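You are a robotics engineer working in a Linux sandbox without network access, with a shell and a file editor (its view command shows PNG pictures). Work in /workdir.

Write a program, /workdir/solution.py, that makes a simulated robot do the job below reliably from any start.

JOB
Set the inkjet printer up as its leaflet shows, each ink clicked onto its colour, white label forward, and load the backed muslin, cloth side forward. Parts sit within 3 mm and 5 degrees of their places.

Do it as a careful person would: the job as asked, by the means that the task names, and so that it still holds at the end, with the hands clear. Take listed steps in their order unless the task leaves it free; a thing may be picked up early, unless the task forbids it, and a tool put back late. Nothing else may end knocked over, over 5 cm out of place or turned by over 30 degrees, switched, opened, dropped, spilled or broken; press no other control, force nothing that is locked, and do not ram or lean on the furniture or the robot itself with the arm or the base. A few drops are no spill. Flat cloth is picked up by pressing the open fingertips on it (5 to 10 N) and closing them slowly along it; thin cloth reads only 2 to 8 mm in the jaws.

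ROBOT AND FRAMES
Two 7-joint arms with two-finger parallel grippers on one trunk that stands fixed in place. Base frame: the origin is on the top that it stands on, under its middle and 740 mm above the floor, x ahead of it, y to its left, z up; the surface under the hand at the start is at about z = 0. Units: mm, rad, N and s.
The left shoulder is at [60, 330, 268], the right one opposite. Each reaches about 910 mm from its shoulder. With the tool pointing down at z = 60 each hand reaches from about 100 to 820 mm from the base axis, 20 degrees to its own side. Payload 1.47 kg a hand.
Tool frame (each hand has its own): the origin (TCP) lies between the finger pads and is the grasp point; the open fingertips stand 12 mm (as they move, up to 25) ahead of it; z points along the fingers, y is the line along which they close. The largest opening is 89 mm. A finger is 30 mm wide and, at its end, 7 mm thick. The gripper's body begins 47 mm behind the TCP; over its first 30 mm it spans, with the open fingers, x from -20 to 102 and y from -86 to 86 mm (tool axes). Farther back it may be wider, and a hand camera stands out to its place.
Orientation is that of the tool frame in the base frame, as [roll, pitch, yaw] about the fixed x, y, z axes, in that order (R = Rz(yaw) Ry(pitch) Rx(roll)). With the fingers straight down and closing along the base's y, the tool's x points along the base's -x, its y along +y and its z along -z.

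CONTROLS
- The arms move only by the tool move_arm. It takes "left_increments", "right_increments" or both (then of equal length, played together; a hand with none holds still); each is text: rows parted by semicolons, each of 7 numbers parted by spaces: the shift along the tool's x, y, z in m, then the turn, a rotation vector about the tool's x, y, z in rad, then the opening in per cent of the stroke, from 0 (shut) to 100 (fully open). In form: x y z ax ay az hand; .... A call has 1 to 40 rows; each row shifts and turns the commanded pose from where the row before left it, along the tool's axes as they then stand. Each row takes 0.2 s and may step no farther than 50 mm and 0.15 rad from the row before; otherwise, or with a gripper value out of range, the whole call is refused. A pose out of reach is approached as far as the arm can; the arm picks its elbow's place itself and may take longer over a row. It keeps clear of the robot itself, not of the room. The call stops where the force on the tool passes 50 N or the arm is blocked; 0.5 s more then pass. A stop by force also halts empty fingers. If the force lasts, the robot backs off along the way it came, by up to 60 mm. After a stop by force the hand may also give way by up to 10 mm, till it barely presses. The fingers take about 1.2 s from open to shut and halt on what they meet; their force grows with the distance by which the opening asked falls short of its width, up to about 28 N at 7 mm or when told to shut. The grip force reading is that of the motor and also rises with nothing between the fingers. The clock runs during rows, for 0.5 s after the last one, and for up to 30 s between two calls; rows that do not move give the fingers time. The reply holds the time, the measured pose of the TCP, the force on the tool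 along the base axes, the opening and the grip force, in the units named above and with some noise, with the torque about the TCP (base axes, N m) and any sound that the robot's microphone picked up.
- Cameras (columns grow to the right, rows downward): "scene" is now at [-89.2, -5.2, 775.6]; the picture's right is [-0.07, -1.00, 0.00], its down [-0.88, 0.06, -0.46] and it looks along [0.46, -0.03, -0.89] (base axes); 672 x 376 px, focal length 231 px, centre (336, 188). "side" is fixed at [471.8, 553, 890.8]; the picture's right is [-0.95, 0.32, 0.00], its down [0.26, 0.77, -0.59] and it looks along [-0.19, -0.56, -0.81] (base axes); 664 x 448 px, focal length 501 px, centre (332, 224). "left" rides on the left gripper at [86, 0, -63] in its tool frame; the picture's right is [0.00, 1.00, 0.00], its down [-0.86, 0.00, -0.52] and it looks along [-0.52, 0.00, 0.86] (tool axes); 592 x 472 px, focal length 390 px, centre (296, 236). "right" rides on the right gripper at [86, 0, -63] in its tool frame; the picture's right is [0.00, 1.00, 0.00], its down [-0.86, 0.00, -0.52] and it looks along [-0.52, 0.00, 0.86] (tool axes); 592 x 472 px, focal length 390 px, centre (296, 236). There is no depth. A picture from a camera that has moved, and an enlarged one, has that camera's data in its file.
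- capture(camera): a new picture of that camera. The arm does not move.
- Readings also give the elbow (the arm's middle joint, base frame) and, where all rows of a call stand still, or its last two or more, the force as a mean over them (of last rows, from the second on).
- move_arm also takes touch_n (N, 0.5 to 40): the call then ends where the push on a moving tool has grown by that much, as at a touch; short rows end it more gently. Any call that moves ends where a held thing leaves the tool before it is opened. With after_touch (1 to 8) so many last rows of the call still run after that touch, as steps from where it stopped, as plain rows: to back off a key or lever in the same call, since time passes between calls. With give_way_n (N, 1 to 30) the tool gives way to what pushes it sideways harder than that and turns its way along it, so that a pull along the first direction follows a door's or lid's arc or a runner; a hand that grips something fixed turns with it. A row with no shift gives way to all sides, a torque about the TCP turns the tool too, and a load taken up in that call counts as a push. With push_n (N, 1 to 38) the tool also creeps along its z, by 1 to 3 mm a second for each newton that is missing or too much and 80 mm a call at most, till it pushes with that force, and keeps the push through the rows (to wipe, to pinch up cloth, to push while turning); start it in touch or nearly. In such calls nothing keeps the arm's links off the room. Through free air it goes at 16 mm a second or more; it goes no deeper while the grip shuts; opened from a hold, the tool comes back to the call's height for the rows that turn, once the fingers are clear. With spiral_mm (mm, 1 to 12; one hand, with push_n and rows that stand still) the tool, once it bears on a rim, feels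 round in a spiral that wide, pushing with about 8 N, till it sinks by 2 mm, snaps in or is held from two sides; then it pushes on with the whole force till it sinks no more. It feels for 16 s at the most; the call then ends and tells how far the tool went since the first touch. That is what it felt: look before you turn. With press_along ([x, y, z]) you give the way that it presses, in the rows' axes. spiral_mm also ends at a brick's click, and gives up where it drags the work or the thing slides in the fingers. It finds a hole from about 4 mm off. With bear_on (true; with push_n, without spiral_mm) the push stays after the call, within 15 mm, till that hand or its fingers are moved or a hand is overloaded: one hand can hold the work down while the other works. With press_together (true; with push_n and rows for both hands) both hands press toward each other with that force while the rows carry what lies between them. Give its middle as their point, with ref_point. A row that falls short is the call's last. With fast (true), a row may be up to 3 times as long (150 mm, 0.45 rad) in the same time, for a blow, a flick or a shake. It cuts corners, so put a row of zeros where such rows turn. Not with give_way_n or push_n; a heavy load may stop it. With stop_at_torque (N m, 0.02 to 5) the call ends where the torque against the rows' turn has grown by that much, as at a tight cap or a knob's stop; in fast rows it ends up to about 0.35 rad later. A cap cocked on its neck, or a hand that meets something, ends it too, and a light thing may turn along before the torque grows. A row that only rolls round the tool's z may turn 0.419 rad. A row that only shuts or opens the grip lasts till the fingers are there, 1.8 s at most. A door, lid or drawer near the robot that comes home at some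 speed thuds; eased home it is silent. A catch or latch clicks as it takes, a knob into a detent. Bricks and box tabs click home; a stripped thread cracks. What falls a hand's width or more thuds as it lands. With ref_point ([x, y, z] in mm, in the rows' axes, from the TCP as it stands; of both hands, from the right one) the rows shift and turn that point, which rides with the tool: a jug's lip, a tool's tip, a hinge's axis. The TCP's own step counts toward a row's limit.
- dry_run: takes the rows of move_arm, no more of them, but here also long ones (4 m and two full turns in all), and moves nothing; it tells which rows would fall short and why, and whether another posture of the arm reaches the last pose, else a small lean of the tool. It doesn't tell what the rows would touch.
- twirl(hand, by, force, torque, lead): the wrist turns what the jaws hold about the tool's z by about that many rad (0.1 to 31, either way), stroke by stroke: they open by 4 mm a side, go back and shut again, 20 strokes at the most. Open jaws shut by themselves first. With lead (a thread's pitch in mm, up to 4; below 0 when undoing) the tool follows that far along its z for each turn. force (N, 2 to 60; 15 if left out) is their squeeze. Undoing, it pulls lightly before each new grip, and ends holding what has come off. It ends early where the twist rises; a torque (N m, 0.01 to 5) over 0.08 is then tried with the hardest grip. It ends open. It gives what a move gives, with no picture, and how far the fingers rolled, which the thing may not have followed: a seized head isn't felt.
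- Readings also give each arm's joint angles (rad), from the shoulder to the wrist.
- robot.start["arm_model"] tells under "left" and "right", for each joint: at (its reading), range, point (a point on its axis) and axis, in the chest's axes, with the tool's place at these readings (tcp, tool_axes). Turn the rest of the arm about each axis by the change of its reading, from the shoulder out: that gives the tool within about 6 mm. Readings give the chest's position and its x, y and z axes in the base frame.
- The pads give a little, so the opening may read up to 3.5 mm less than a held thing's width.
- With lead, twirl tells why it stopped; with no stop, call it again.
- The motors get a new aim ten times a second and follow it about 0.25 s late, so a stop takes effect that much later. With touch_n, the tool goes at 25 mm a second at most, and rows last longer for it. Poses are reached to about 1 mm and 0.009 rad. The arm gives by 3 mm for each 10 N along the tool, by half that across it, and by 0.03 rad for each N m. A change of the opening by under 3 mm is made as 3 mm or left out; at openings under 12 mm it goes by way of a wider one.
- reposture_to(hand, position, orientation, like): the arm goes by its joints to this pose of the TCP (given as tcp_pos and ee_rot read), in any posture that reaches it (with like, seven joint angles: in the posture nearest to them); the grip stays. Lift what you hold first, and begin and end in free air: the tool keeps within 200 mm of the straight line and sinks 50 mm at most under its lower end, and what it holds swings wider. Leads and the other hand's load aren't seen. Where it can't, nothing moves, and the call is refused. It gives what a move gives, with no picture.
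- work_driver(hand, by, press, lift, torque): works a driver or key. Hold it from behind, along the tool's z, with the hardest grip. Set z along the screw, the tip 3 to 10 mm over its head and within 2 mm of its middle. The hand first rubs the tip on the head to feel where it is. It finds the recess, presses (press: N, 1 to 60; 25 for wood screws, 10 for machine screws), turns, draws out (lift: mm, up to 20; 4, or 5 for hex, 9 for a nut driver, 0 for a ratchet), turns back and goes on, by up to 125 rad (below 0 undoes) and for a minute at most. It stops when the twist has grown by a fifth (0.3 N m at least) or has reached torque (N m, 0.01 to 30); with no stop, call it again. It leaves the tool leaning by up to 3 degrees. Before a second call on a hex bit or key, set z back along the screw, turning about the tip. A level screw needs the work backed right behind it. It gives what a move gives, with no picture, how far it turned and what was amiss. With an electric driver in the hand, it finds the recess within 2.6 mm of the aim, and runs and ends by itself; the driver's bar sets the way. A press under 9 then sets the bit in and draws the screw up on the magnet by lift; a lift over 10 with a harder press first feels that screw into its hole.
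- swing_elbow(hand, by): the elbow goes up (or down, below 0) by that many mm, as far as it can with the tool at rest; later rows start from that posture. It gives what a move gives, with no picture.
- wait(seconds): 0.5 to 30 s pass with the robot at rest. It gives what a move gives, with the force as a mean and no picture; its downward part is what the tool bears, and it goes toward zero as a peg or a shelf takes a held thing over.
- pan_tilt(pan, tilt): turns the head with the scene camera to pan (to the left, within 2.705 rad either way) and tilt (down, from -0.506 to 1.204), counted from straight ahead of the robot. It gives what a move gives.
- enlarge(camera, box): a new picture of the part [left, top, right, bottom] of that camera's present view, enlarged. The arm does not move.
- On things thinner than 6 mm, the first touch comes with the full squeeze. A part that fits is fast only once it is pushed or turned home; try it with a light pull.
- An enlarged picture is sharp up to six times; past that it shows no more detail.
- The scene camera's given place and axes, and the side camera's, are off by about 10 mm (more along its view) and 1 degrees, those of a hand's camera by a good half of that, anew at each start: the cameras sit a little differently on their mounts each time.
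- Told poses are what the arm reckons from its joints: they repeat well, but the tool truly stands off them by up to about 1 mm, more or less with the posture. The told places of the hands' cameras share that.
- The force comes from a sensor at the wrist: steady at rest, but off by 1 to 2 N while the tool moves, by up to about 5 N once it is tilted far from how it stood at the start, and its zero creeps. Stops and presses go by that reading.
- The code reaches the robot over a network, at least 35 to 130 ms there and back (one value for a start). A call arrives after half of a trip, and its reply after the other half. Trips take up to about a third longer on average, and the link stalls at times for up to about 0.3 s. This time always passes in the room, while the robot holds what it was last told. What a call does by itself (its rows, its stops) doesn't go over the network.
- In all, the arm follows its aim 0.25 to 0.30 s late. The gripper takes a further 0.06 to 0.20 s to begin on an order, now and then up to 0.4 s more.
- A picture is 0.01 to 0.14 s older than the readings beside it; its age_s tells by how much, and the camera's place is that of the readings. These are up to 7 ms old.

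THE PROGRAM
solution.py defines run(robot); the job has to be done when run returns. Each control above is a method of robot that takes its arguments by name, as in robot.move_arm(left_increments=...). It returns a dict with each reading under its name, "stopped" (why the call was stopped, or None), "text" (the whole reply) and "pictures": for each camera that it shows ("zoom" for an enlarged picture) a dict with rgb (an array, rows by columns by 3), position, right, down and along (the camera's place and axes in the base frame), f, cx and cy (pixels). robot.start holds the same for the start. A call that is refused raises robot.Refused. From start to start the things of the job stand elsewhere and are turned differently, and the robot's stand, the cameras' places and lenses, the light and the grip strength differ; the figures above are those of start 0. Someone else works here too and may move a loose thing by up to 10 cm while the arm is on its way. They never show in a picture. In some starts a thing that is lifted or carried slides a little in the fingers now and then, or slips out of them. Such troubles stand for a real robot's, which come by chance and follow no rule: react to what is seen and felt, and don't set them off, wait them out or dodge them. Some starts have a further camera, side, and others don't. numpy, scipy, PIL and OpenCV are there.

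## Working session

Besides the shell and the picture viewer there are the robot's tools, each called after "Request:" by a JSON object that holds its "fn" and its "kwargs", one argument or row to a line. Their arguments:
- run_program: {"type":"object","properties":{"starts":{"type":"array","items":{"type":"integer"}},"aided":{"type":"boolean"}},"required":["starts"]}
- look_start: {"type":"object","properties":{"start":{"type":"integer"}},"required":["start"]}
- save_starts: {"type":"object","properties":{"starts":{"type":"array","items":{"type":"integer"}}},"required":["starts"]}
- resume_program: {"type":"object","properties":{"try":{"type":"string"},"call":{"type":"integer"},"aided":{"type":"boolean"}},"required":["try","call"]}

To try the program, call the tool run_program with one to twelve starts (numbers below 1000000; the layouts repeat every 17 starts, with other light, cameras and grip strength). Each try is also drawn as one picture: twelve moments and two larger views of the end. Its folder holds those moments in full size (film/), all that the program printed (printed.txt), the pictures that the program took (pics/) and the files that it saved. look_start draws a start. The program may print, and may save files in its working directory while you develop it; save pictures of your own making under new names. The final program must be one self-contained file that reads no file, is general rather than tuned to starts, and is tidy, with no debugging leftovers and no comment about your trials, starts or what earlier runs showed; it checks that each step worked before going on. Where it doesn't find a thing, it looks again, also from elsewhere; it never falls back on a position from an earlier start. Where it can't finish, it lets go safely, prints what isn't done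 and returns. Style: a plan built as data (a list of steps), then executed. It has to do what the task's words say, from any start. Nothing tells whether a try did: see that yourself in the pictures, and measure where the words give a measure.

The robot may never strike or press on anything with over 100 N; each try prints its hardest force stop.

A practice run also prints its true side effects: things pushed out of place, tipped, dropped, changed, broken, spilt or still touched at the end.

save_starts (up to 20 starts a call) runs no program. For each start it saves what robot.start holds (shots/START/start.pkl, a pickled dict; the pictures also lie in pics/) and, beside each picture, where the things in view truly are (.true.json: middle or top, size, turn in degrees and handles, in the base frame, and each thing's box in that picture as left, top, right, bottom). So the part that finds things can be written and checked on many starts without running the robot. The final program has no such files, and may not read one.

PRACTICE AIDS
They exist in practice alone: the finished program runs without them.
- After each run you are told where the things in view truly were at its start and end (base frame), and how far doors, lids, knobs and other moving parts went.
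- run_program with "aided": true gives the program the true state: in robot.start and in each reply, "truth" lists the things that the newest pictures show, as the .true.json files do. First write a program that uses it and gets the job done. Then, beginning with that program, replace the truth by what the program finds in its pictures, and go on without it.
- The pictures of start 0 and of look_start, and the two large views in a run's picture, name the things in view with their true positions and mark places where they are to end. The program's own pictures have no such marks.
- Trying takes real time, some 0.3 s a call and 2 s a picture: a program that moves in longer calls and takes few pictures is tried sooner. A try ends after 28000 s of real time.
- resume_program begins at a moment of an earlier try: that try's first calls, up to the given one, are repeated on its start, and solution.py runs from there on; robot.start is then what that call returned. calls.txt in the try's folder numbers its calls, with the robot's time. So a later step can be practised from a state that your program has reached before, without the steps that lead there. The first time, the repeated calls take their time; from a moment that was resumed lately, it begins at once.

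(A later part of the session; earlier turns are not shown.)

```bash
cd /workdir && cat src/p5*
```

```text
# ---------------------------------------------------------------- the scene

WORKTOP = (-40, 560, -760, 680)
TABLE = Boxes.spanning((-500, 900, -1300, 1300, -50, 0), (700, 900, -1300, 1300, 0, 900))
TRUNK = Boxes.spanning((-48, 48, -48, 48, 0, 75), (-150, 35, -35, 35, 0, 145), (-160, -50, -45, 45, 0, 900))
UNEXPLORED = Boxes.spanning((140, 700, -900, 900, 0, 160), (520, 700, -900, 900, 0, 270))
UNEXPLORED_SIDE = Boxes.spanning((150, 900, -1300, -530, 0, 900), (-500, 900, -1300, -620, 0, 900))
CRADLES = Boxes.spanning(*[(*centred(x, 0, 3.5, 9.5), -22, 8) for x in (-82, 82)])
RACK = Boxes.spanning((-60, 60, -9, 9, 0, 34))
OVER_TRAY = Boxes.spanning((-125, 125, -140, 140, 0, 160))
GONE, SEEN, CONFIRMED, CERTAIN = 0.33, 0.42, 0.5, 0.66


@dataclass(eq=False)
class Thing:
    """One thing: its pose (None while it is lost) and how much a close look has told about it."""
    name: str
    shape: Shape
    pose: np.ndarray = None
    last_place: np.ndarray = None
    inspected: bool = False
    oriented: bool = False
    clicked: bool = False
    fallen: bool = False
    seat: np.ndarray = None
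    tint: np.ndarray = None

    @property
    def solid(self):
        return self.shape.solid.at(self.pose)

    @property
    def outline(self):
        """The shape with all the edges that can be counted on as the thing lies."""
        if self.shape is CARTRIDGE and self.oriented:
            return LABELLED_CARTRIDGE
        return FALLEN.get(self.shape, self.shape) if self.fallen else self.shape

    def carries(self, places):
        """Whether places lie over this thing."""
        return (np.abs(carry(inverse(self.pose), places)[..., :2]) < self.shape.corners.max(0)[:2]).all(-1)

    def lose(self):
        self.last_place, self.pose, self.tint = self.pose[:3, 3], None, None
        self.inspected = self.oriented = self.clicked = False


def levelled(pose):
    """The pose, turned by the least that brings one of its axes upright."""
    axis = np.abs(pose[2, :3]).argmax()
    tilt = np.cross(pose[:3, axis] * np.sign(pose[2, axis]), [0, 0, 1])
    result = pose.copy()
    result[:3, :3] = cv2.Rodrigues(unit(tilt) * math.asin(np.linalg.norm(tilt)))[0] @ pose[:3, :3]
    return result


def around(place, reach):
    return (max(place[0] - reach, WORKTOP[0]), min(place[0] + reach, WORKTOP[1]),
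            max(place[1] - reach, WORKTOP[2]), min(place[1] + reach, WORKTOP[3]))


class Scene:
    """What is known of the room and of the things in it."""

    def __init__(self, things):
        self.things, self.printer, self.trays = things, Thing('printer', PRINTER), []
        self.keep_out, self.fittings, self.shirt = UNEXPLORED, NOTHING, NOTHING

    def rigid(self, without=()):
        """All that no thing can cut into."""
        return sum((thing.solid for thing in (self.printer, *self.things)
                    if thing.pose is not None and thing not in without), TRUNK)

    def bodies(self, without=()):
        """All that blocks a view."""
        return self.rigid(without) + self.shirt + self.fittings

    def known(self, without=()):
        """All that is known to fill space."""
        return sum((tray.solid for tray in self.trays), self.bodies(without) + self.keep_out + TABLE)

    def solids(self, without=()):
        """All that a hand has to keep clear of, with the space over the left tray while a tall thing of it is missing."""
        missing = any(thing.pose is None and not thing.fallen for thing in self.things if not thing.shape.rests)
        return self.known(without) + (OVER_TRAY.at(self.trays[-1].pose) if self.trays and missing else NOTHING)

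    def floor(self, place):
        return TRAY_FLOOR * any(tray.carries(place) for tray in self.trays)

    def refine(self, thing, guess, pictures, slack=0.6):
        """Fit a thing to the pictures, lying level unless they show it tipped: how well it fits, and the pose."""
        shape, bodies = thing.outline, self.bodies([thing])
        level = fit(shape, levelled(guess), pictures, bodies, reaches=(7, 5, 3, 1.5, 1))
        tipped = fit(shape, guess if apart(guess, level)[1] > 4 else level, pictures, bodies, TIPPED)
        scores = [agreement(shape, pose, pictures, bodies, slack) for pose in (level, tipped)]
        if scores[1] > scores[0] + 0.06:
            return scores[1], tipped
        level = levelled(level)
        hovers = level[2, 3] - shape.height(level) - self.floor(level[:3, 3])
        return scores[0], shift(z=-hovers * (abs(hovers) < 2.8)) @ level

    def _stands(self, shape, pictures, area, bodies):
        """The poses at which a tray or the printer may stand in an area, the likeliest first."""
        def fitted(guess):
            pose = fit(shape, guess, pictures, bodies, (8, 8, 0.1, 1e-4, 1e-4, 0.1), reaches=(3, 2, 1.5))
            return agreement(shape, pose, pictures, bodies, 1.0), upright(pose, 0)

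        found = []
        for outline, guess in EdgeMap(pictures, area, 3.0, bodies).search(shape, np.eye(4), 0, 5):
            score, pose = fitted(guess)
            for mistake in 2 * shape.mistakes:
                score, pose = max((score, pose), fitted(pose @ mistake), key=lambda pair: pair[0])
            if score > SEEN:
                found.append((score + 2 * outline, pose))
            note('stand', pose, score, outline)
        return [pose for _, pose in sorted(found, key=lambda pair: -pair[0])]

    def follow(self, stand, pictures):
        """Find a tray or the printer anew. If someone has moved it, so have they all that it carries."""
        riders = [thing for thing in self.things if thing.pose is not None and stand.carries(thing.pose[:3, 3])]
        poses = self._stands(stand.shape, pictures, around(stand.pose[:3, 3], 300), self.rigid([stand, *riders]) + self.shirt)
        poses = [pose @ end for pose in poses for end in EITHER_END[:360 // stand.shape.period]
                 if apart(pose @ end, stand.pose)[0] < 130 and apart(pose @ end, stand.pose)[1] < 40]
        if not poses or apart(poses[0], stand.pose)[0] < (3 if stand is self.printer else 10):
            return
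        note('followed', stand, poses[0], stand.pose)
        motion, fixed = poses[0] @ inverse(stand.pose), stand.carries(self.fittings.frames[:, :3, 3])
        self.fittings.frames[fixed] = motion @ self.fittings.frames[fixed]
        for thing in (stand, *riders):
            thing.pose, thing.inspected = motion @ thing.pose, False

    def map_trays(self, pictures):
        """Find the trays. The wall and the leaflet are kept clear of by zones beside and behind the right one."""
        self.trays = []
        for pose in self._stands(TRAY, pictures, WORKTOP, self.bodies()):
            if all(apart(pose, other.pose)[0] > 200 for other in (self.printer, *self.trays)):
                self.trays.append(Thing('tray', TRAY, pose))
        self.trays = sorted(self.trays[:2], key=lambda tray: tray.pose[1, 3])
        if len(self.trays) < 2:
            return False
        x, y = self.trays[0].pose[:2, 3]
        wall = Boxes.spanning((150, 900, -1300, y - 430, 0, 900), (-500, 900, -1300, y - 390, 0, 250),
                              (-500, 900, -1300, y - 520, 0, 900))
        leaflet = Boxes.spanning((0, 200, -280, 280, 0, 320)).at(shift(x + 135, y) @ turn('y', 30))
        self.keep_out = wall + leaflet
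        return True

    def map_shirt(self, pictures):
        """Add the heap of cloth, which is greener than the worktop, as columns that reach as high as the pictures allow."""
        grid = np.dstack(np.meshgrid(np.arange(*WORKTOP[:2], 12), np.arange(*WORKTOP[2:], 12)))
        tops, bodies, worktop = np.zeros(grid.shape[:2]), self.bodies(), {}
        for height in range(10, 120, 20):
            green = views = 0
            for picture in pictures:
                hues = np.log(picture.plan_view(grid, height)[0] + 4) @ np.array([[-1, 1, 0], [0, 1, -1]]).T
                seen = picture.sees(np.dstack([grid, np.full(tops.shape, height)]).reshape(-1, 3), bodies).reshape(tops.shape)
                hues -= worktop.setdefault(picture, typical(list(hues[seen])))
                green += seen & (hues[..., 0] > 0.13) & (hues[..., 1] > -0.45)
                views += seen
            filled = ((green > 0.6 * views) & (tops == height - 10)).astype(np.uint8)
            if height == 10:
                _, heaps, sizes, _ = cv2.connectedComponentsWithStats(cv2.morphologyEx(filled, cv2.MORPH_OPEN, np.ones((4, 4))))
                filled = (heaps > 0) & (sizes[heaps, cv2.CC_STAT_AREA] > 50)
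            tops += 20 * filled
        spans = []
        for row, heights in zip(grid, tops):
            for top, cells in itertools.groupby(zip(row, heights), key=lambda cell: cell[1]):
                strip = np.array([place for place, _ in cells])
                spans += [(strip[0, 0] - 6, strip[-1, 0] + 6, strip[0, 1] - 6, strip[0, 1] + 6, 0, top)] * bool(top)
        self.shirt = Boxes.spanning(*spans)

    def map_holders(self):
        """Add the cradles and racks that things were found standing in."""
        for thing in self.things:
            if thing.pose is not None and thing.shape is ROLLER and thing.pose[2, 3] > 19:
                self.fittings += CRADLES.at(thing.pose)
            if thing.pose is not None and thing.shape in (SUPPORT, SHEET):
                self.fittings += RACK.at(upright(thing.pose, 0))

    def best_fit(self, thing, guess, pictures, slack=0.6):
        """Refine a guess, and also those that a shape with a repeating outline could be mistaken for."""
        shape, bodies = thing.shape, self.bodies([thing])
        guess = max((guess @ idle for idle in shape.idle_turns), key=lambda pose: pose[2, 2])
        fits = [self.refine(thing, guess @ mistake, pictures, slack) for mistake in shape.mistakes]
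        for lean in shape.leans if guess[2, 2] > 0.98 else ():
            pose = fit(shape, levelled(guess) @ lean, pictures, bodies, (4, 3, 0.5, 0.05, 0.01, 0.02), guess, (4, 2, 1.5, 1))
            fits.append((agreement(shape, pose, pictures, bodies, slack) + 0.05, pose))
        return max(fits, key=lambda pair: pair[0])

    def fits_in(self, thing, pose, give=3.5):
        """Whether a thing could be at a pose without cutting into another."""
        return thing.shape.solid.at(pose).clearance(self.rigid([thing]) + TABLE) > -give

    def tumbled_guesses(self, thing, pictures, area):
        """Where a thing may lie any way up, going by the edges that nothing known accounts for: one guess at a time."""
        tried = []
        for pose in poses_along(thing.outline, floating_edges(pictures, area, self.known())):
            if len(tried) < 6 and self.fits_in(thing, pose, 7) and all(apart(pose, other)[0] > 6 for other in tried):
                tried.append(pose)
                yield [pose]

    def level_guesses(self, shape, edges, count):
        """Where a thing may be in its holder, and then where its outline seems to lie on a tray or the worktop."""
        yield [tray.pose @ end @ shift(*place) for tray in self.trays for end in EITHER_END for place in shape.on_tray]
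        guesses = []
        for rest in shape.rests:
            poses = np.reshape([pose for _, pose in edges.search(shape, rest, shape.height(rest) + TRAY_FLOOR - 1, 60)], (-1, 4, 4))
            guesses += list(poses[shape.solid.at(poses).clearance(self.rigid()) > -6][:count])
        yield guesses

    def sightings(self, thing, guesses, pictures):
        """The poses near some guesses at which the pictures may show a thing, with their scores and the likeliest first."""
        fits = [self.best_fit(thing, guess, pictures, 1.0) for guess in guesses]
        return [(score, pose) for score, pose in sorted(fits, key=lambda pair: -pair[0]) if score > SEEN]

    def spot_all(self, pictures):
        """Give each thing the best pose that pictures of the whole worktop offer."""
        edges = EdgeMap(pictures, WORKTOP, 1.5, self.bodies())
        for shape in (SHEET, SUPPORT, ROLLER, HEAD, PAD, COVER, CARTRIDGE):
            lost = [thing for thing in self.things if thing.shape is shape]
            for guesses in self.level_guesses(shape, edges, len(lost) + 4):
                for score, pose in self.sightings(lost[0], guesses, pictures):
                    if lost and self.fits_in(lost[0], pose):
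                        lost.pop(0).pose = pose
                        note('spotted', pose, score)
                if not lost:
                    break

    def free_places(self, thing, foot, shunned=NOTHING):
        """Bare spots for an arm: first those at an easy distance from its foot, with most room for thing and hand."""
        spots = itertools.product(range(20, 440, 15), range(WORKTOP[2], int(self.trays[-1].pose[1, 3]) + 125, 15))
        places = np.array([(x, y, self.floor((x, y, 0))) for x, y in spots
                           if math.dist((x, y), foot[:2]) < 560 and math.dist((x, abs(y)), abs(foot[:2])) > 190], float)
        (x, y, _), reach = places.T, np.linalg.norm(places - foot, axis=1)
        awkward = np.maximum(0, [240 - reach, reach - 450, 80 - x, np.minimum(200 - x, 250 - abs(y))]).sum(0)
        half, frames = 0.8 * thing.shape.radius + 5, np.array([shift(*place) for place in places])
        probes = Boxes.spanning((-half, half, -half, half, 0, 1)).at(frames)
        rims = sum((Boxes(tray.solid.frames[1:], tray.solid.halves[1:]) for tray in self.trays), NOTHING)
        others = self.bodies([thing]) + self.keep_out + shunned
        room = probes.clearance(others.grown([0, 0, 10]), 45)
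        tall = others.frames[:, 2, 3] + others.halves[:, 2] > 60
        headroom = probes.clearance(Boxes(others.frames[tall], others.halves[tall]).grown([0, 0, 10]), 110)
        merit = np.where((probes.clearance(rims) > 3) & (room > 10), room + 0.5 * headroom, -math.inf)
        merit -= 1.5 * awkward + 0.02 * np.linalg.norm(places - thing.pose[:3, 3], axis=1)
        chosen = []
        while len(chosen) < 4 and merit.max() > -math.inf:
            chosen.append(places[merit.argmax()])
            merit[np.linalg.norm(places - chosen[-1], axis=1) < 60] = -math.inf
        return chosen
```

```bash
cd /workdir && cat src/p6*
```

```text
# ---------------------------------------------------------------- hands

SWING_ROOM, HOVER = 25.0, 70.0
APPROACH, RELEASE = 8.0, 4.5
MAKESHIFT_COST = 10


class OutOfReach(Trouble):
    """An arm cannot make a move."""


def raised(tools, height):
    """Tool poses drawn up so far, as steeply as the fingers can go without leaving the faces of what they straddle."""
    across, ahead, result = tools[..., :3, 1], tools[..., :3, 2], tools.copy()
    result[..., :3, 3] += height * unit([0, 0, 1] - across * across[..., 2:] - ahead * np.abs(across[..., 2:]))
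    return result


class Hand:
    """One arm with its gripper and camera, and what it holds."""

    def __init__(self, robot, name, scene):
        self.robot, self.name, self.scene = robot, name, scene
        self.arm = Arm(robot.start, name)
        self.reading = robot.start
        self.camera = Camera(inverse(self.pose) @ camera_frame(robot.start['pictures'][name]))
        self.opening = self.gap
        self.held = self.hold = self.grip = self.source = self.other = None

    @property
    def pose(self):
        result = shift(*self.reading[self.name + '_tcp_pos'])
        result[:3, :3] = Rotation.from_euler('xyz', self.reading[self.name + '_ee_rot']).as_matrix()
        return result

    @property
    def joints(self):
        return np.array(self.reading[self.name + '_joint angles'])

    @property
    def gap(self):
        return self.reading[self.name + '_finger_gap']

    def boxes(self):
        gripper = (finger_boxes(self.gap) + palm_boxes(self.gap)).at(self.pose)
        links = self.arm.link_boxes(self.joints[None])
        return gripper + Boxes(links.frames[0], links.halves)

    def surroundings(self, without=()):
        return self.scene.solids([self.held, *without]) + self.other.boxes() + self.other.arm.column

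    def room(self, joints, gap, obstacles, load=NOTHING):
        """The least clearance of the arm, its gripper with the space in its jaws, and a load, in each of the postures."""
        jaws = Boxes.spanning((-15, 15, -gap / 2, gap / 2, -47, tip_reach(gap)))
        gripper = (finger_boxes(gap) + jaws + palm_boxes(gap) + load).at(self.arm.tool_poses(joints))
        return np.minimum.reduce([gripper.clearance(obstacles + self.arm.column),
                                  self.arm.link_boxes(joints).clearance(obstacles),
                                  self.arm.link_boxes(joints, 2).clearance(self.arm.column)])

    def _load(self):
        return self.held.shape.solid.at(self.hold) if self.held else NOTHING

    def _order(self, control, **arguments):
        try:
            self.reading = getattr(self.robot, control)(**arguments)
        except self.robot.Refused as refusal:
            raise OutOfReach(f'the {self.name} arm refused a move: {refusal}') from None
        if self.held:
            self.held.pose = self.pose @ self.hold
            if not self.feels(self.grip):
                thing, self.held = self.held, None
                thing.lose()
                thing.fallen = True
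                raise Trouble(f'the {thing.name} slipped out of the fingers')
        return self.reading

    def feels(self, grip):
        """Whether the shut fingers stand as far apart as this grip should hold them."""
        return max(grip.width - 4.5, 0.5 * grip.width) < self.gap < grip.width + 4.5

    def take(self, thing, grip):
        """Shut the fingers on a thing, which centres it between them and squares it to their pads."""
        self.open_to(0)
        self.stay(2)
        if not self.feels(grip):
            self.open_to(max(grip.opening(APPROACH), self.gap + 6))
            return False
        askew = untwist(inverse(self.pose) @ thing.pose @ grip.pose) * [1, 0, 1, 0, 1, 0]
        self.held, self.grip, self.source, self.hold = thing, grip, thing.pose, twist(askew) @ inverse(grip.pose)
        return True

    def let_go(self):
        self.held.inspected, self.held = False, None
        self.open_to(self.grip.opening(RELEASE))
        self.stay(2)

    def _through(self, poses):
        """The rows that lead through the poses."""
        moves = [untwist(inverse(before) @ pose) for before, pose in zip([self.pose, *poses], poses)]
        return self._text(np.array(moves) / [1000, 1000, 1000, 1, 1, 1])

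    def _rows(self, goal, step):
        """The rows of a straight line, about a step long each."""
        motion = untwist(inverse(self.pose) @ goal)
        count = max(1, math.ceil(np.linalg.norm(motion[:3]) / step), math.ceil(np.linalg.norm(motion[3:]) / 0.1))
        return self._through([self.pose @ twist(share * motion) for share in np.linspace(0, 1, min(count, 40) + 1)[1:]])

    def _text(self, rows):
        share = 100 * min(self.opening / FULL_GAP, 1)
        return {self.name + '_increments': ';'.join(' '.join(f'{v:.6f}' for v in (*row, share)) for row in rows)}

    def stay(self, rows=1, **guards):
        return self._order('move_arm', **self._text(np.zeros((rows, 6))), **guards)

    def open_to(self, gap):
        if abs(gap - self.opening) > 0.1:
            self.opening = gap
            self.stay()

    def glide(self, goal, step=35.0):
        """Move in a straight line through free air."""
        for _ in range(3):
            if self._order('move_arm', **self._rows(goal, step))['stopped'] or apart(self.pose, goal)[0] < 4:
                break
        self._check_arrival(goal)

    def rise(self):
        self.glide(shift(z=HOVER) @ self.pose if self.held else raised(self.pose, HOVER), 15.0)

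    def align(self, goal):
        """Go to a pose nearby, and correct what the arm leaves of the way."""
        for _ in range(4):
            distance, angle = apart(self.pose, goal)
            if distance > 0.25 or angle > 0.12:
                self.glide(goal, 15.0)

    def feel_to(self, goal, force=6.0, step=2.0, **guards):
        """Move slowly in a straight line; tell whether a touch ended the move."""
        return bool(self._order('move_arm', **self._rows(goal, step), touch_n=force, **guards)['stopped'])

    def can_follow(self, rows):
        return 'would fall short: row' not in self.robot.dry_run(**rows)['text']

    def can_glide(self, goal):
        return self.can_follow(self._rows(goal, 35.0))

    def can_reach(self, goal):
        """Whether the robot itself knows a posture for a pose."""
        return 'no clear posture reaches the last pose' not in self.robot.dry_run(**self._through([goal]))['text']

    def _check_arrival(self, goal):
        distance, angle = apart(self.pose, goal)
        if distance > 6 or angle > 3:
            raise OutOfReach(f'the {self.name} hand fell short: {self.reading["stopped"]}')

    def _swing(self, begin, end):
        """Go from posture to posture, in parts where the tool would stray far from a straight line."""
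        poses = self.arm.tool_poses(np.linspace(begin, end, 9))
        places = poses[:, :3, 3]
        strays = np.linalg.norm(places - np.linspace(places[0], places[-1], 9), axis=1).max()
        if strays > 140 or places[:, 2].min() < places[[0, -1], 2].min() - 30:
            self._swing(begin, (begin + end) / 2)
            self._swing((begin + end) / 2, end)
        elif np.abs(end - begin).max() > 0.003:
            try:
                self._order('reposture_to', hand=self.name, position=places[-1].tolist(), like=end.tolist(),
                            orientation=Rotation.from_matrix(poses[-1, :3, :3]).as_euler('xyz').tolist())
            except OutOfReach:
                note('refused swing', begin.round(2).tolist(), end.round(2).tolist(), places[0], places[-1])
                if not self.can_follow(self._through(poses[1:])):
                    raise
                poses = self.arm.tool_poses(np.linspace(begin, end, int(np.abs(end - begin).sum() / 0.08) + 2))
                for first in range(1, len(poses), 40):
                    self._order('move_arm', **self._through(poses[first:first + 40]))
                    self._check_arrival(poses[first:first + 40][-1])
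            self._check_arrival(poses[-1])

    def _ladder(self, joints, obstacles):
        """The posture, and those straight above it that can be reached without coming nearer to anything."""
        heights = np.arange(0, 281, 20)
        poses = np.array([shift(z=z) for z in heights]) @ self.arm.tool_poses(joints[None])
        postures, reached = self.arm.solve(poses, np.tile(joints, (len(poses), 1)))
        postures[0] = joints
        room = self.room(postures, self.gap, obstacles, self._load())
        smooth = np.abs(np.diff(postures, axis=0, prepend=postures[:1])).max(1) < 0.6
        usable = np.logical_and.accumulate(reached & smooth & (room >= min(room[0], 10) - 2))
        return [(heights[k], poses[k], postures[k], room[k]) for k in (0, 2, 5, 9, 14) if usable[k] or k == 0]

    def _route(self, begin, end, wanted):
        """The lowest way between two postures that leaves the wanted room, as the rungs above them that a swing can join."""
        obstacles = self.surroundings()
        pairs = itertools.product(self._ladder(begin, obstacles), self._ladder(end, obstacles))
        pairs = sorted(pairs, key=lambda pair: (sum(min(pair[0][3], pair[1][3]) < least for least in (SWING_ROOM, 10)),
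                                                pair[0][0] + pair[1][0]))
        for first, last in pairs:
            postures = np.linspace(first[2], last[2], int(np.abs(last[2] - first[2]).max() / 0.05) + 3)
            if self.room(postures, self.gap, obstacles, self._load()).min() >= min(wanted, first[3], last[3]) - 1:
                return first, last
        return None

    def _way(self, joints):
        """The legs of a clear way to a posture, by high postures if need be: each a route and the posture that it ends in."""
        here, there = (self._high_posture(self.arm.outward(posture)) for posture in (self.joints, joints))
        ahead = self._high_posture(0)
        for wanted, detour in itertools.product((SWING_ROOM, 10), ([], [ahead], [here], [there], [here, there], [here, ahead])):
            stops = [self.joints, *detour, joints]
            routes = list(itertools.takewhile(bool, (self._route(*leg, wanted) for leg in zip(stops, stops[1:]))))
            if len(routes) > len(detour):
                return zip(routes, stops[1:])
        raise OutOfReach(f'the {self.name} hand has no clear way')

    def travel(self, goal, joints=None):
        """Carry the hand to a pose, clear of all that is known."""
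        if joints is None:
            (joints,), (reached,) = self.arm.solve(goal[None])
            if not reached:
                raise OutOfReach(f'the {self.name} hand cannot reach there')
        for (first, last), stop in self._way(joints):
            if first[0]:
                self.glide(first[1])
            self._swing(self.joints, last[2])
            self._order('wait', seconds=0.5)
            if last[0]:
                self.glide(self.arm.tool_poses(stop[None])[0])

    def hover(self, goal):
        """Travel to above a tool pose, in a posture from which the arm can come straight down to it."""
        above = raised(goal, HOVER)
        joints, reached = self.arm.solve(above[None], self.arm.solve(goal[None])[0])
        self.travel(above, joints[0] if reached[0] else None)

    def costs(self, tools, grips, margin, obstacles):
        """How risky it is to come down to each tool pose with its grip; infinite where that cannot be done."""
        costs, kinds = np.full(len(tools), math.inf), np.array([(grip.width, grip.makeshift) for grip in grips])
        for grip in {(grip.width, grip.makeshift): grip for grip in grips}.values():
            steep = tools[:, 2, 2] < (0.05 if grip.makeshift else -0.4)
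            chosen = np.flatnonzero((kinds == (grip.width, grip.makeshift)).all(1) & steep)
            gripper = finger_boxes(grip.opening(margin)) + finger_boxes(grip.width) + palm_boxes(grip.opening(margin))
            chosen = chosen[gripper.at(tools[chosen]).clearance(obstacles, 2) > 1.2]
            if not len(chosen):
                continue
            poses = np.array([raised(tools[chosen], height) for height in (0, 4, 16, 30, 50, HOVER)])
            room = gripper.at(poses).clearance(obstacles, 7)
            low, reached = self.arm.solve(poses[0])
            high, follows = self.arm.solve(poses[-1], low)
            usable = reached & follows & (room.min(0) > 1.2) & (np.abs(high - low).max(1) < 1)
            squeeze = np.maximum(0, 22 - gripper.at(poses).clearance(self.arm.column + self.other.arm.shoulder + TRUNK).min(0))
            for joints in (low, high):
                links, wrist = self.arm.link_boxes(joints), self.arm.link_boxes(joints, 2)
                gaps = [links.clearance(obstacles), links.clearance(TRUNK) - 14, wrist.clearance(self.arm.column)]
                squeeze = np.maximum(squeeze, 24 - np.min(gaps, 0))
            usable &= squeeze < 14
            cost = self.arm.strain(low) + self.arm.strain(high) + 0.5 * (7 - room[1:].min(0)) + 3 * (1 + poses[0, :, 2, 2])
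            costs[chosen[usable]] = (cost + 0.4 * squeeze + MAKESHIFT_COST * grip.makeshift)[usable]
        return costs

    def _high_posture(self, bearing):
        heading = turn('z', bearing * np.sign(self.arm.foot[1]))
        goal = shift(*self.arm.foot) @ heading @ shift(230, 0, 400) @ turn('z', 180) @ DOWN
        return self.arm.solve(goal[None])[0][0]

    def park(self, bearings=(45, 30, 15, 0)):
        """Get out of the way if that can be done: high up, and turned as far outward as the room allows."""
        postures = np.array([self._high_posture(bearing) for bearing in bearings])
        clear = self.room(postures, FULL_GAP, self.surroundings()) >= SWING_ROOM
        for joints in (*postures[clear], postures[-1]):
            with contextlib.suppress(Trouble):
                if np.abs(joints - self.joints).max() > 0.2:
                    self.travel(self.arm.tool_poses(joints[None])[0], joints)
                return

    def draw_in(self):
        """Park without coming any farther out to the side than the hand already is."""
        self.park((max(self.arm.outward(self.joints), 15),))
        self.park((15,))

    def viewpoints(self, target, distance, tilts):
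        """The clear places from which the camera looks at a point: tool poses, postures and their effort."""
        aims = [shift(*target) @ turn('z', yaw) @ turn('y', -tilt) @ turn('z', 90) @ turn('x', 180) @ shift(z=-distance)
                for yaw in range(0, 360, 15) for tilt in tilts]
        poses = np.array(aims) @ inverse(self.camera.seat)
        joints, reached = self.arm.solve(poses)
        gap = self.gap if self.held else FULL_GAP
        clear = reached & (self.room(joints, gap, self.surroundings(), self._load()) >= SWING_ROOM)
        poses, joints = poses[clear], joints[clear]
        return poses, joints, self.arm.strain(joints) + 0.15 * np.abs(joints - self.joints).max(1, initial=0)

    def look(self, target, distance, tilts, merit, zoom=1.0):
        """Take a picture of a point from the clear viewpoint whose eye has most merit; None without one."""
        if not self.held and self.room(self.joints[None], FULL_GAP, self.surroundings())[0] > 5:
            self.open_to(FULL_GAP)
        for farther in (1, 1.25, 1.6):
            poses, joints, effort = self.viewpoints(target, distance * farther, tilts)
            merits = np.array([merit(frame[:3, 3]) for frame in poses @ self.camera.seat]) - effort
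            for k in np.argsort(-merits)[:3]:
                try:
                    self.travel(poses[k], joints[k])
                except Trouble:
                    continue
                if not self.held:
                    self.open_to(FULL_GAP)
                return self.snap(zoom * farther if zoom > 1 else 1)
        return None

    def snap(self, zoom=1.0):
        if zoom > 1:
            size = np.array(self.robot.start['pictures'][self.name]['rgb'].shape[1::-1])
            box = np.r_[size * (1 - 1 / zoom), size * (1 + 1 / zoom)] / 2
            data = self.robot.enlarge(camera=self.name, box=[int(v) for v in box])['pictures']['zoom']
        else:
            data = self.robot.capture(camera=self.name)['pictures'][self.name]
        palm = palm_boxes(self.gap)
        gripper = finger_boxes(self.gap).grown(0.8) + Boxes(palm.frames[:-1], palm.halves[:-1])
        return Picture(data, self.camera, gripper.at(self.pose) + self.other.boxes() + self.arm.column)
```

```bash
cd /workdir && cat src/p7*
```

```text
# ---------------------------------------------------------------- looking

SURVEY = {'left': [(330, 480, 0), (330, 310, -40), (330, 150, 30), (280, 0, 0)],
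          'right': [(330, -350, 0), (330, -170, -20), (330, 30, 0), (170, -130, 0)]}
PRINTER_VIEWS = ((-85, 20), (0, 10), (85, 20), (130, 35))


class Lost(Trouble):
    """A thing was sought everywhere and not found."""


def bearing(origin, point):
    return math.degrees(math.atan2(point[1] - origin[1], point[0] - origin[0]))


def angle_between(first, second):
    return abs((first - second + 180) % 360 - 180)


class Observer:
    """Looks about with the hand cameras and keeps the scene up to date."""

    def __init__(self, scene, hands):
        self.scene, self.hands = scene, hands

    def hands_for(self, place):
        return sorted(self.hands.values(), key=lambda hand: np.linalg.norm(hand.arm.foot - place))

    def overview(self, hand, target, side, distance=480, tilts=(10, 20)):
        """A wide picture of a point, from the side that lies so many degrees round from straight beyond it."""
        wanted = bearing(hand.arm.foot, target) + side
        hand.other.park()
        picture = hand.look(target, distance, tilts, lambda eye: -angle_between(bearing(target, eye), wanted) / 45)
        return [picture] if picture else []

    def survey(self, side=0):
        """Wide pictures of the trays and of the printer between them."""
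        return [picture for name, views in SURVEY.items() for x, y, turned in views
                for picture in self.overview(self.hands[name], (x, y, 0), turned + side)]

    def survey_parts(self, side=0):
        """Wide pictures of what lies about the right tray and about the right arm's foot."""
        hand = self.hands['right']
        x, y = self.scene.trays[0].pose[:2, 3]
        targets = [(x - 40, y, 0), (x - 60, y - 160, 0), (x - 190, y - 150, 0), (x - 190, y + 20, 0)]
        return [picture for target in targets for picture in self.overview(hand, target, side, 400)]

    def calibrate_on_printer(self, hand, pictures):
        """Find the printer, and from several pictures of it how this hand's camera sits."""
        own, printer = [picture for picture in pictures if picture.camera is hand.camera], self.scene.printer
        pose = printer.pose
        if pose is None:
            pose = max((glimpse_printer(picture, WORKTOP) for picture in own), key=lambda pair: pair[0])[1]
        if pose is None:
            return False
        close = [picture for side, tilt in PRINTER_VIEWS
                 for picture in self.overview(hand, (*pose[:2, 3], 80), side, 330, (tilt,))]
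        pictures += close
        pose = calibrate(own + close, around(pose[:3, 3], 260))
        printer.pose = printer.pose if pose is None else pose
        return pose is not None

    def calibrate_close_by(self, hand, pictures):
        """Sharpen a camera's calibration with pictures from low over the printer, turning only the wrist."""
        printer, own = self.scene.printer, [picture for picture in pictures if picture.camera is hand.camera]
        joints = hand.arm.solve((shift(*carry(printer.pose, (0, -17, 160))) @ DOWN)[None])[0]
        hand.other.park()
        for joints[0, 6] in (-2.35, -0.8, 0.8, 2.35):
            with contextlib.suppress(Trouble):
                hand.travel(hand.arm.tool_poses(joints)[0], joints[0])
                own.append(hand.snap())
        note('camera', hand.name, untwist(hand.camera.offset))
        printer.pose = upright(fit(PRINTER, printer.pose, own, self.scene.bodies([printer]), (3, 3, 1e-3, 1e-4, 1e-4, 0.02),
                                   reaches=(3, 2, 1.5, 1), camera=hand.camera), 0)
        note('camera', printer, printer.pose, untwist(hand.camera.offset), *own[-4:])

    def explore(self):
        """Find the printer, the trays, the things of the job and whatever stands in the way."""
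        scene, pictures, uncalibrated = self.scene, [], [self.hands['left'], self.hands['right']]
        self.hands['left'].park((30,))
        self.hands['right'].draw_in()
        scene.keep_out += UNEXPLORED_SIDE
        for side in (0, 50, -50):
            pictures += self.survey(side)
            uncalibrated = [hand for hand in uncalibrated if not self.calibrate_on_printer(hand, pictures)]
            if not uncalibrated and scene.map_trays(pictures):
                break
        else:
            raise Trouble('the printer and its trays were not found')
        scene.keep_out, zones = scene.keep_out + UNEXPLORED, scene.keep_out
        pictures += self.survey_parts()
        scene.spot_all(pictures)
        scene.map_shirt(pictures)
        scene.map_holders()
        scene.keep_out = zones
        for hand in self.hands.values():
            self.calibrate_close_by(hand, pictures)

    def _close_up(self, thing, pictures, unseen_ways):
        """Another picture of a thing: unobstructed, from a new side, and showing marks not seen so far."""
        shape, middle = thing.shape, thing.pose[:3, 3]
        others = self.scene.bodies([thing])
        outline = carry(thing.pose, shape.edges(np.array([0, 0, 1e3]))[0][::4])
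        patches = [(points, thing.pose @ way, others + shape.solid.at(thing.pose @ way))
                   for way in unseen_ways for mark in shape.marks for points in mark[:2]]
        patches = [(points, pose, bodies) for points, pose, bodies in patches
                   if np.isnan(patch_colours(points, pose, pictures, bodies)).all()]

        def merit(eye, screens):
            novelty = min([100] + [angle_between(bearing(middle, eye), bearing(middle, p.eye)) for p in pictures])
            shown = [len(shown_part(points, pose, eye, screens + bodies)) > 0 for points, pose, bodies in patches]
            return novelty / 40 - 4 * (others + screens).hide(outline, eye).mean() + 3 * sum(shown) / max(len(shown), 1)

        distance = 215 + 0.85 * shape.radius
        for hand in self.hands_for(middle):
            hand.other.park()
            picture = hand.look(middle, distance, (10, 22, 34, 46), lambda eye: merit(eye, hand.arm.column),
                                min(1.8, max(1.0, 0.42 * distance / shape.radius)))
            if picture:
                return picture
        return None

    def inspect(self, thing, needed=None):
        """Look at a thing from close by until its pose is sure and its marks are read; False if it is not there."""
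        shape, pictures, unseen = thing.shape, [], thing.shape.ways
        if thing.oriented:
            unseen = unseen[:1]
        for _ in range(5):
            picture = self._close_up(thing, pictures, unseen)
            pictures += [picture] if picture else []
            if not pictures:
                break
            score, pose = self.scene.best_fit(thing, thing.pose, pictures)
            note('view', thing, pose, score, pictures[-1])
            if score > CONFIRMED and len(pictures) > 1:
                thing.pose = pose
                unseen = self._read_marks(thing, pictures)
                if not unseen:
                    break
            elif len(pictures) > 2:
                break
        needed = needed or max(shape.sure, CONFIRMED if thing.oriented else CERTAIN)
        if len(pictures) < 2 or score <= needed or not self.scene.fits_in(thing, pose):
            thing.lose()
            return False
        if thing.outline is not shape:
            thing.pose = self.scene.refine(thing, thing.pose, pictures)[1]
        thing.inspected = True
        note('inspected', thing, thing.pose, score)
        return True

    def _read_marks(self, thing, pictures):
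        """Turn a thing's pose the way that its marks say; give the ways that are still worth a look."""
        shape, bodies, pose = thing.shape, self.scene.bodies([thing]), thing.pose
        if not shape.marks:
            thing.oriented = True
            return []
        strengths = np.array([mark_strength(shape, pose @ way, pictures, bodies) for way in shape.ways])
        best = 0 if thing.oriented and strengths[0] > 0.25 else np.nan_to_num(strengths, nan=0.2).argmax()
        thing.pose, thing.oriented, thing.tint = pose @ shape.ways[best], bool(strengths[best] > 0.25), None
        note('marks', strengths)
        if thing.oriented and shape is CARTRIDGE:
            bodies += thing.solid
            tints = patch_colours(BESIDE_LABEL, thing.pose, pictures, bodies) - patch_colours(LABEL, thing.pose, pictures, bodies)
            thing.tint = np.exp(tints[np.nanargmin(tints.sum(1))])
        if strengths[best] > 0.38:
            return []
        return [inverse(shape.ways[best]) @ way for way, strength in zip(shape.ways, strengths)
                if math.isnan(strength) and (pose @ way)[2, 2] > -0.7]

    def _search(self, thing, place, refuted, needed):
        """Inspect the poses at which pictures of a place seem to show a lost thing, the plain ones first; tell whether it was found."""
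        scene, area, doubtful = self.scene, around(place, 230), []
        hand = self.hands_for(place)[0]
        pictures = [picture for side in (-120, -60, 0, 60, 120)
                    for picture in self.overview(hand, (*place[:2], 30), side, 400, (10, 20, 30))]
        if len(pictures) < 3:
            return False

        def confirmed(sightings):
            for score, pose in [pair for pair in sightings if scene.fits_in(thing, pair[1])][:3]:
                if all(np.linalg.norm(pose[:3, 3] - other) > 8 for other in refuted):
                    note('spotted', thing, pose, score)
                    refuted.append(pose[:3, 3])
                    thing.pose = pose
                    if self.inspect(thing, needed):
                        return True
            return False

        searches = [scene.level_guesses(thing.shape, EdgeMap(pictures, area, 1.5, scene.bodies()), 5),
                    scene.tumbled_guesses(thing, pictures, area)]
        for guesses in itertools.chain(*searches[::-1 if thing.fallen else 1]):
            sightings = scene.sightings(thing, guesses, pictures)
            doubtful += [pair for pair in sightings if pair[0] <= CERTAIN]
            if confirmed([pair for pair in sightings if pair[0] > CERTAIN]):
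                return True
        return confirmed(sorted(doubtful, key=lambda pair: -pair[0]))

    def review(self, place):
        """Look whether the tray or the printer under a place still stands where it did."""
        for stand in (self.scene.printer, *self.scene.trays):
            if stand.carries(place):
                hand, middle = self.hands_for(place)[0], stand.pose[:3, 3]
                pictures = [picture for side in (-70, 0, 70) for picture in self.overview(hand, middle, side)]
                self.scene.follow(stand, pictures)

    def locate(self, thing):
        """Make sure of a thing's pose. If it is not where it was, search there and then everywhere."""
        if thing.pose is not None:
            if self.inspect(thing):
                return
            self.review(thing.last_place)
        right, left = (tray.pose[:3, 3] for tray in self.scene.trays)
        home = thing.last_place
        if home is None:
            home = left if thing.shape in FALLEN else right
        places = [np.array([x, y, 0]) for x in (170, 380) for y in np.linspace(right[1] - 190, left[1] + 60, 5)]
        places = sorted((place for place in places if math.dist(place[:2], home[:2]) > 110), key=lambda place: math.dist(place, home))
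        refuted, needed = [], max(thing.shape.sure, CERTAIN)
        if not (any(self._search(thing, place, refuted, needed) for place in (home, *places[:5]))
                or self._search(thing, home, [], CONFIRMED)):
            thing.last_place = home
            raise Lost(f'the {thing.name} was not found')
```

```bash
cd /workdir && sed -n 1,270p src/p8*
```

```text
# ---------------------------------------------------------------- the plan

INKS = {'black': (0.2, 0.2, 0.21), 'grey': (0.58, 0.6, 0.64), 'blue': (0.2, 0.66, 0.95),
        'pink': (0.88, 0.3, 0.62), 'yellow': (1.02, 0.9, 0.15), 'red': (0.82, 0.27, 0.19)}


@dataclass(eq=False)
class Step:
    """One thing to put in its seat. Steps with the same number in the leaflet may come in any order."""
    number: int
    name: str
    shape: Shape
    seat: tuple
    depth: float
    host: Shape = PRINTER
    ends: tuple = EITHER_END[:1]
    drop: float = 0.3
    play: tuple = (1.0, 1.0)
    slack: float = 4.0
    second_eye: bool = False
    ink: str = None
    lean: np.ndarray = None
    tolerance: tuple = (2.8, 4.5)


PLAN = [
    Step(2, 'feed roller', ROLLER, (0, 22, 66), depth=14),
    Step(3, 'waste pad', PAD, (72, -36, 56), depth=20, ends=EITHER_END),
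    Step(4, 'print head', HEAD, (-35, -36, 48), depth=12),
    *[Step(5, f'{ink} ink', CARTRIDGE, (x, 0, 14), depth=17, host=HEAD, drop=11, play=(1, 1.5), slack=1.5, ink=ink)
      for ink, x in zip(INKS, SLOTS)],
    Step(6, 'cover', COVER, (0, -17, 100.5), depth=4, ends=EITHER_END, play=(0.5, 0.5), slack=1.2, second_eye=True),
    Step(7, 'sheet support', SUPPORT, (0, 84, 121), depth=27, ends=EITHER_END, play=(2, 2), second_eye=True),
    Step(8, 'muslin sheet', SHEET, (0, 64, 124), depth=45, ends=SHEET.idle_turns, drop=1.0, play=(2, 1.5), second_eye=True,
         lean=shift(0, 1.3, -74) @ turn('x', -0.6) @ shift(z=74), tolerance=(4.5, 2.25)),
]


# ---------------------------------------------------------------- the job

FAIR_COST, DEAR_COST = 12, 24


class Blocked(Trouble):
    """No grip fits a thing where it lies."""


@dataclass
class Move:
    hand: Hand
    grip: Grip
    goal: np.ndarray
    cost: float

    @classmethod
    def cheapest(cls, hand, grips, goals, costs):
        """A list of the best move in a table of costs by goal and grip; empty if none can be made."""
        goal, grip = np.unravel_index(costs.argmin(), costs.shape)
        return [cls(hand, grips[grip], goals[goal], costs.min())] if np.isfinite(costs.min()) else []


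def mismatch(tint, ink):
    """How unlike an ink's colour a tint is, allowing for some glare."""
    if tint is None:
        return 0.6
    return min(np.linalg.norm(np.log((tint + 0.1) / ((np.array(INKS[ink]) + glare) / (1 + glare) + 0.1))) + glare / 2
               for glare in (0, 0.1, 0.2, 0.35))


class Job:
    def __init__(self, robot):
        self.scene = Scene([Thing('ink cartridge' if step.ink else step.name, step.shape) for step in PLAN])
        self.hands = {name: Hand(robot, name, self.scene) for name in HANDS}
        self.hands['left'].other, self.hands['right'].other = self.hands['right'], self.hands['left']
        self.observer = Observer(self.scene, self.hands)
        self.undone, self.setbacks, self.pressed = list(PLAN), [], set()

    @property
    def loose(self):
        return [thing for thing in self.scene.things if thing.seat is None]

    def doubt_all(self):
        for thing in self.loose:
            thing.inspected = False

    def host(self, step):
        return next(thing for thing in (self.scene.printer, *self.scene.things) if thing.shape is step.host)

    def seats(self, step):
        return [self.host(step).pose @ shift(*step.seat) @ end for end in step.ends]

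    def _match(self, step):
        things = [thing for thing in self.loose if thing.shape is step.shape]
        if not step.ink:
            return things[0]
        inks = [other.ink for other in self.undone if other.ink]
        _, order = linear_sum_assignment([[mismatch(thing.tint, ink) for thing in things] for ink in inks])
        return things[order[inks.index(step.ink)]]

    def choose(self, step):
        """The thing for a step, after a close look at every loose thing whose place is in doubt."""
        for thing in self.loose:
            if not thing.inspected:
                with contextlib.suppress(Trouble):
                    self.observer.locate(thing)
                thing.inspected = True
        if self._match(step).pose is None:
            self.observer.locate(self._match(step))
        thing = self._match(step)
        if thing.pose is None:
            raise Lost(f'the {step.name} was not found')
        return thing

    def _costs(self, hand, thing, poses, grips, margin=APPROACH):
        """The cost of each grip (columns) on the thing at each pose (rows)."""
        tools = (np.reshape(poses, (-1, 1, 4, 4)) @ np.array([grip.pose for grip in grips])).reshape(-1, 4, 4)
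        obstacles = self.scene.solids([thing]) + hand.other.arm.column
        costs = hand.costs(tools, list(grips) * len(poses), margin, obstacles)
        for failed_hand, failed, penalty in self.setbacks:
            costs[(np.abs(tools - failed) < [0.2, 0.2, 0.2, 15]).all((1, 2)) & (failed_hand is hand)] += penalty
        return costs.reshape(len(poses), len(grips))

    @contextlib.contextmanager
    def trying(self, hand, tool):
        """Make a tool pose dearer for later plans if going there ends in trouble."""
        try:
            yield
        except Trouble as trouble:
            self.setbacks.append((hand, tool, 25 if isinstance(trouble, OutOfReach) else 4))
            raise

    def vetted(self, planner, thing, *arguments):
        """The best move of a planner for which the robot itself knows the postures; None if there is none."""
        for _ in range(8):
            move = planner(thing, *arguments)
            if not move:
                break
            move.hand.other.park()
            tools = [pose @ move.grip.pose for pose in (thing.pose, move.goal)]
            barred = [(move.hand, tool, math.inf) for tool in tools if not move.hand.can_reach(tool)]
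            note('plan', planner.__name__, move.hand.name, move.cost, *tools, 'BARRED' * len(barred))
            if not barred:
                return move
            self.setbacks += barred
        return None

    def _rests(self, hand, thing, sides, shunned=NOTHING):
        """The poses in which a thing may be stood on free spots, with each of the sides up."""
        return [shift(*place) @ shift(z=thing.shape.height(side)) @ turn('z', yaw) @ side
                for place in self.scene.free_places(thing, hand.arm.foot, shunned) for side in sides for yaw in range(0, 360, 30)]

    def plan_seating(self, thing, step):
        """The best move of a thing straight into its seat; None if there is none."""
        goals, grips, moves = [shift(z=step.drop) @ seat for seat in self.seats(step)], thing.shape.seating_grips, []
        releases = {hand: self._costs(hand, thing, goals, grips, RELEASE) for hand in self.hands.values()}
        if np.isinf(list(releases.values())).all():
            self.doubt_all()
            raise Trouble(f'no hand has room at the seat of the {step.name}')
        for hand, costs in releases.items():
            moves += Move.cheapest(hand, grips, goals, self._costs(hand, thing, [thing.pose], grips) + costs)
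        return min(moves, key=lambda move: move.cost, default=None)

    def plan_regrasp(self, thing, shunned=NOTHING):
        """The first of the cheapest chain of moves between free spots that leaves a thing ready to be seated."""
        shape, moves = thing.shape, []
        makeshift = np.array([grip.makeshift for grip in shape.grips])
        for hand in self.observer.hands_for(thing.pose[:3, 3]):
            picks = self._costs(hand, thing, [thing.pose], shape.grips)[0]
            spare = [k for k in np.argsort(picks) if makeshift[k] and picks[k] < picks[~makeshift].min() + MAKESHIFT_COST]
            chosen = [*np.flatnonzero(~makeshift), *spare[::len(spare) // 40 + 1]]
            grips, picks = [shape.grips[k] for k in chosen], picks[chosen]
            for sides in (shape.sides[:1], shape.sides) if np.isfinite(picks).any() else ():
                rests = [rest for rest in self._rests(hand, thing, sides, shunned) if max(apart(rest, thing.pose)) > 20]
                if not rests or any(move.cost < FAIR_COST for move in moves):
                    break
                costs = self._costs(hand, thing, rests, grips) + 1
                ahead = costs[:, np.less(chosen, len(shape.seating_grips))].min(1, keepdims=True)
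                for _ in range(2):
                    ahead = np.minimum(ahead, (costs + (costs + ahead).min(0)).min(1, keepdims=True))
                moves += Move.cheapest(hand, grips, rests, picks + costs + ahead)
        return min(moves, key=lambda move: move.cost, default=None)

    def plan_drag(self, thing):
        """A slide of a thing under the shut fingertips, to where a grip fits it; None if there is none."""
        top = shift(*thing.pose[:2, 3], carry(thing.pose, thing.shape.corners)[:, 2].max() + 3)
        grips = [Grip(inverse(thing.pose) @ top @ turn('z', yaw) @ turn('y', 180 + lean) @ shift(15 * np.sign(lean), 0, -tip_reach(0)), 0)
                 for yaw in range(0, 360, 15) for lean in (-45, -30, -15, 0, 15, 30)]
        obstacles = self.scene.solids([thing]) + sum((hand.arm.column for hand in self.hands.values()), NOTHING)
        raised, goals = shift(z=1.5) @ thing.pose, []
        for angle, length in itertools.product(np.radians(range(0, 360, 30)), (30, 60)):
            path = [shift(*share * length * np.array([math.cos(angle), math.sin(angle)])) for share in (0, 0.2, 0.5, 1)]
            room = thing.shape.solid.at(np.array(path) @ raised).clearance(obstacles)
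            if room.min() > min(room[0], 1) - 0.2 and room[-1] > 1:
                goals.append(path[-1] @ thing.pose)
        if not goals or thing.shape.height(thing.pose) > 12:
            return None
        ordinary = [grip for grip in thing.shape.grips if not grip.makeshift]
        ahead = np.min([self._costs(hand, thing, goals, ordinary) for hand in self.hands.values()], (0, 2))
        moves = [move for hand in self.hands.values() for move in Move.cheapest(
            hand, grips, goals, self._costs(hand, thing, [thing.pose], grips) + self._costs(hand, thing, goals, grips) + ahead[:, None])]
        return min(moves, key=lambda move: move.cost, default=None)

    def approach(self, thing, move):
        """Hover over a thing, see that it is still there, and come down to the grip, feeling for anything in the way."""
        hand, grip, shape = move.hand, move.grip, thing.outline
        hand.other.park()
        hand.open_to(grip.opening(APPROACH))
        hand.hover(thing.pose @ grip.pose)
        pictures, bodies = [hand.snap()], self.scene.bodies([thing])
        pose = fit(shape, thing.pose, pictures, bodies, (1.5, 1.5, 0.1, 1e-3, 1e-3, 0.02), reaches=(3, 1.5, 1))
        score = agreement(shape, pose, pictures, bodies)
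        note('hover', thing, pose, score, pictures[0], hand.name, hand.pose[:3, 2])
        thing.inspected = thing.clicked = False
        if score < GONE or apart(pose, thing.pose)[0] > 3.5:
            raise Trouble(f'the {thing.name} is no longer where it was')
        thing.pose, goal = pose, pose @ grip.pose
        hand.align(raised(goal, HOVER))
        if not hand.can_glide(goal):
            raise OutOfReach(f'the {hand.name} arm cannot come down to the {thing.name}')
        if hand.feel_to(goal, step=3.0):
            hand.feel_to(goal, 4.0)
        if apart(hand.pose, goal)[0] > 2.5:
            hand.rise()
            self.doubt_all()
            raise Trouble(f'the fingers met something on their way to the {thing.name}')

    def pick(self, thing, move):
        with self.trying(move.hand, thing.pose @ move.grip.pose):
            self.approach(thing, move)
            taken = move.hand.take(thing, move.grip)
            move.hand.rise()
            if not taken:
                raise Trouble(f'the fingers missed the {thing.name}')

    def shift_over(self, thing, move):
        """Pick a thing up and stand it on a free spot."""
        self.pick(thing, move)
        with self.trying(move.hand, move.goal @ move.grip.pose):
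            self.set_down(move.hand, move.goal)

    def drag(self, thing, move):
        """Bear lightly on a thing with the shut fingertips and slide it along."""
        hand = move.hand
        with self.trying(hand, thing.pose @ move.grip.pose):
            self.approach(thing, move)
        hand.open_to(0)
        if hand.feel_to(shift(z=-8) @ hand.pose, 4.0, 1.0):
            hand.feel_to(shift(*(move.goal - thing.pose)[:2, 3], -3.5) @ hand.pose, 25.0, 3.0)
            note('drag', hand.reading[hand.name + '_contact_force'])
            thing.pose = move.goal
        hand.rise()

    def check_hold(self, hand, pictures):
        """See how the thing lies in the fingers, where it may have slid and turned."""
        thing, bodies, fits = hand.held, self.scene.bodies([hand.held]), []
        shape = replace(thing.outline, spacing=thing.shape.spacing / 2, say=6)
        sideways = (0,) if thing.shape is CARTRIDGE and len(pictures) < 2 else (0, -3.5, 3.5, -7, 7)
        spread = (max(*sideways, 0.4) / 2, 1, 3, 0.002, 0.06, 0.002)
        for x, z, angle in itertools.product(sideways, (0, -3.5, 3.5, 7), (0, -8, 8)):
            guess = hand.pose @ shift(x, 0, z + 15) @ turn('y', angle) @ shift(z=-15) @ hand.hold
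            pose = fit(shape, guess, pictures, bodies, spread, hand.pose, (2.5, 1.5, 1))
            fits.append((agreement(shape, pose, pictures, bodies, 0.3) - 0.007 * sum(apart(pose, thing.pose)), pose))
        score, pose = max(fits, key=lambda pair: pair[0])
        note('hold', thing, pose, score, *pictures, untwist(inverse(hand.pose @ hand.hold) @ pose))
        if score > 0.25:
            thing.pose, hand.hold = pose, inverse(hand.pose) @ pose

    def see_printer(self, picture, spread):
```

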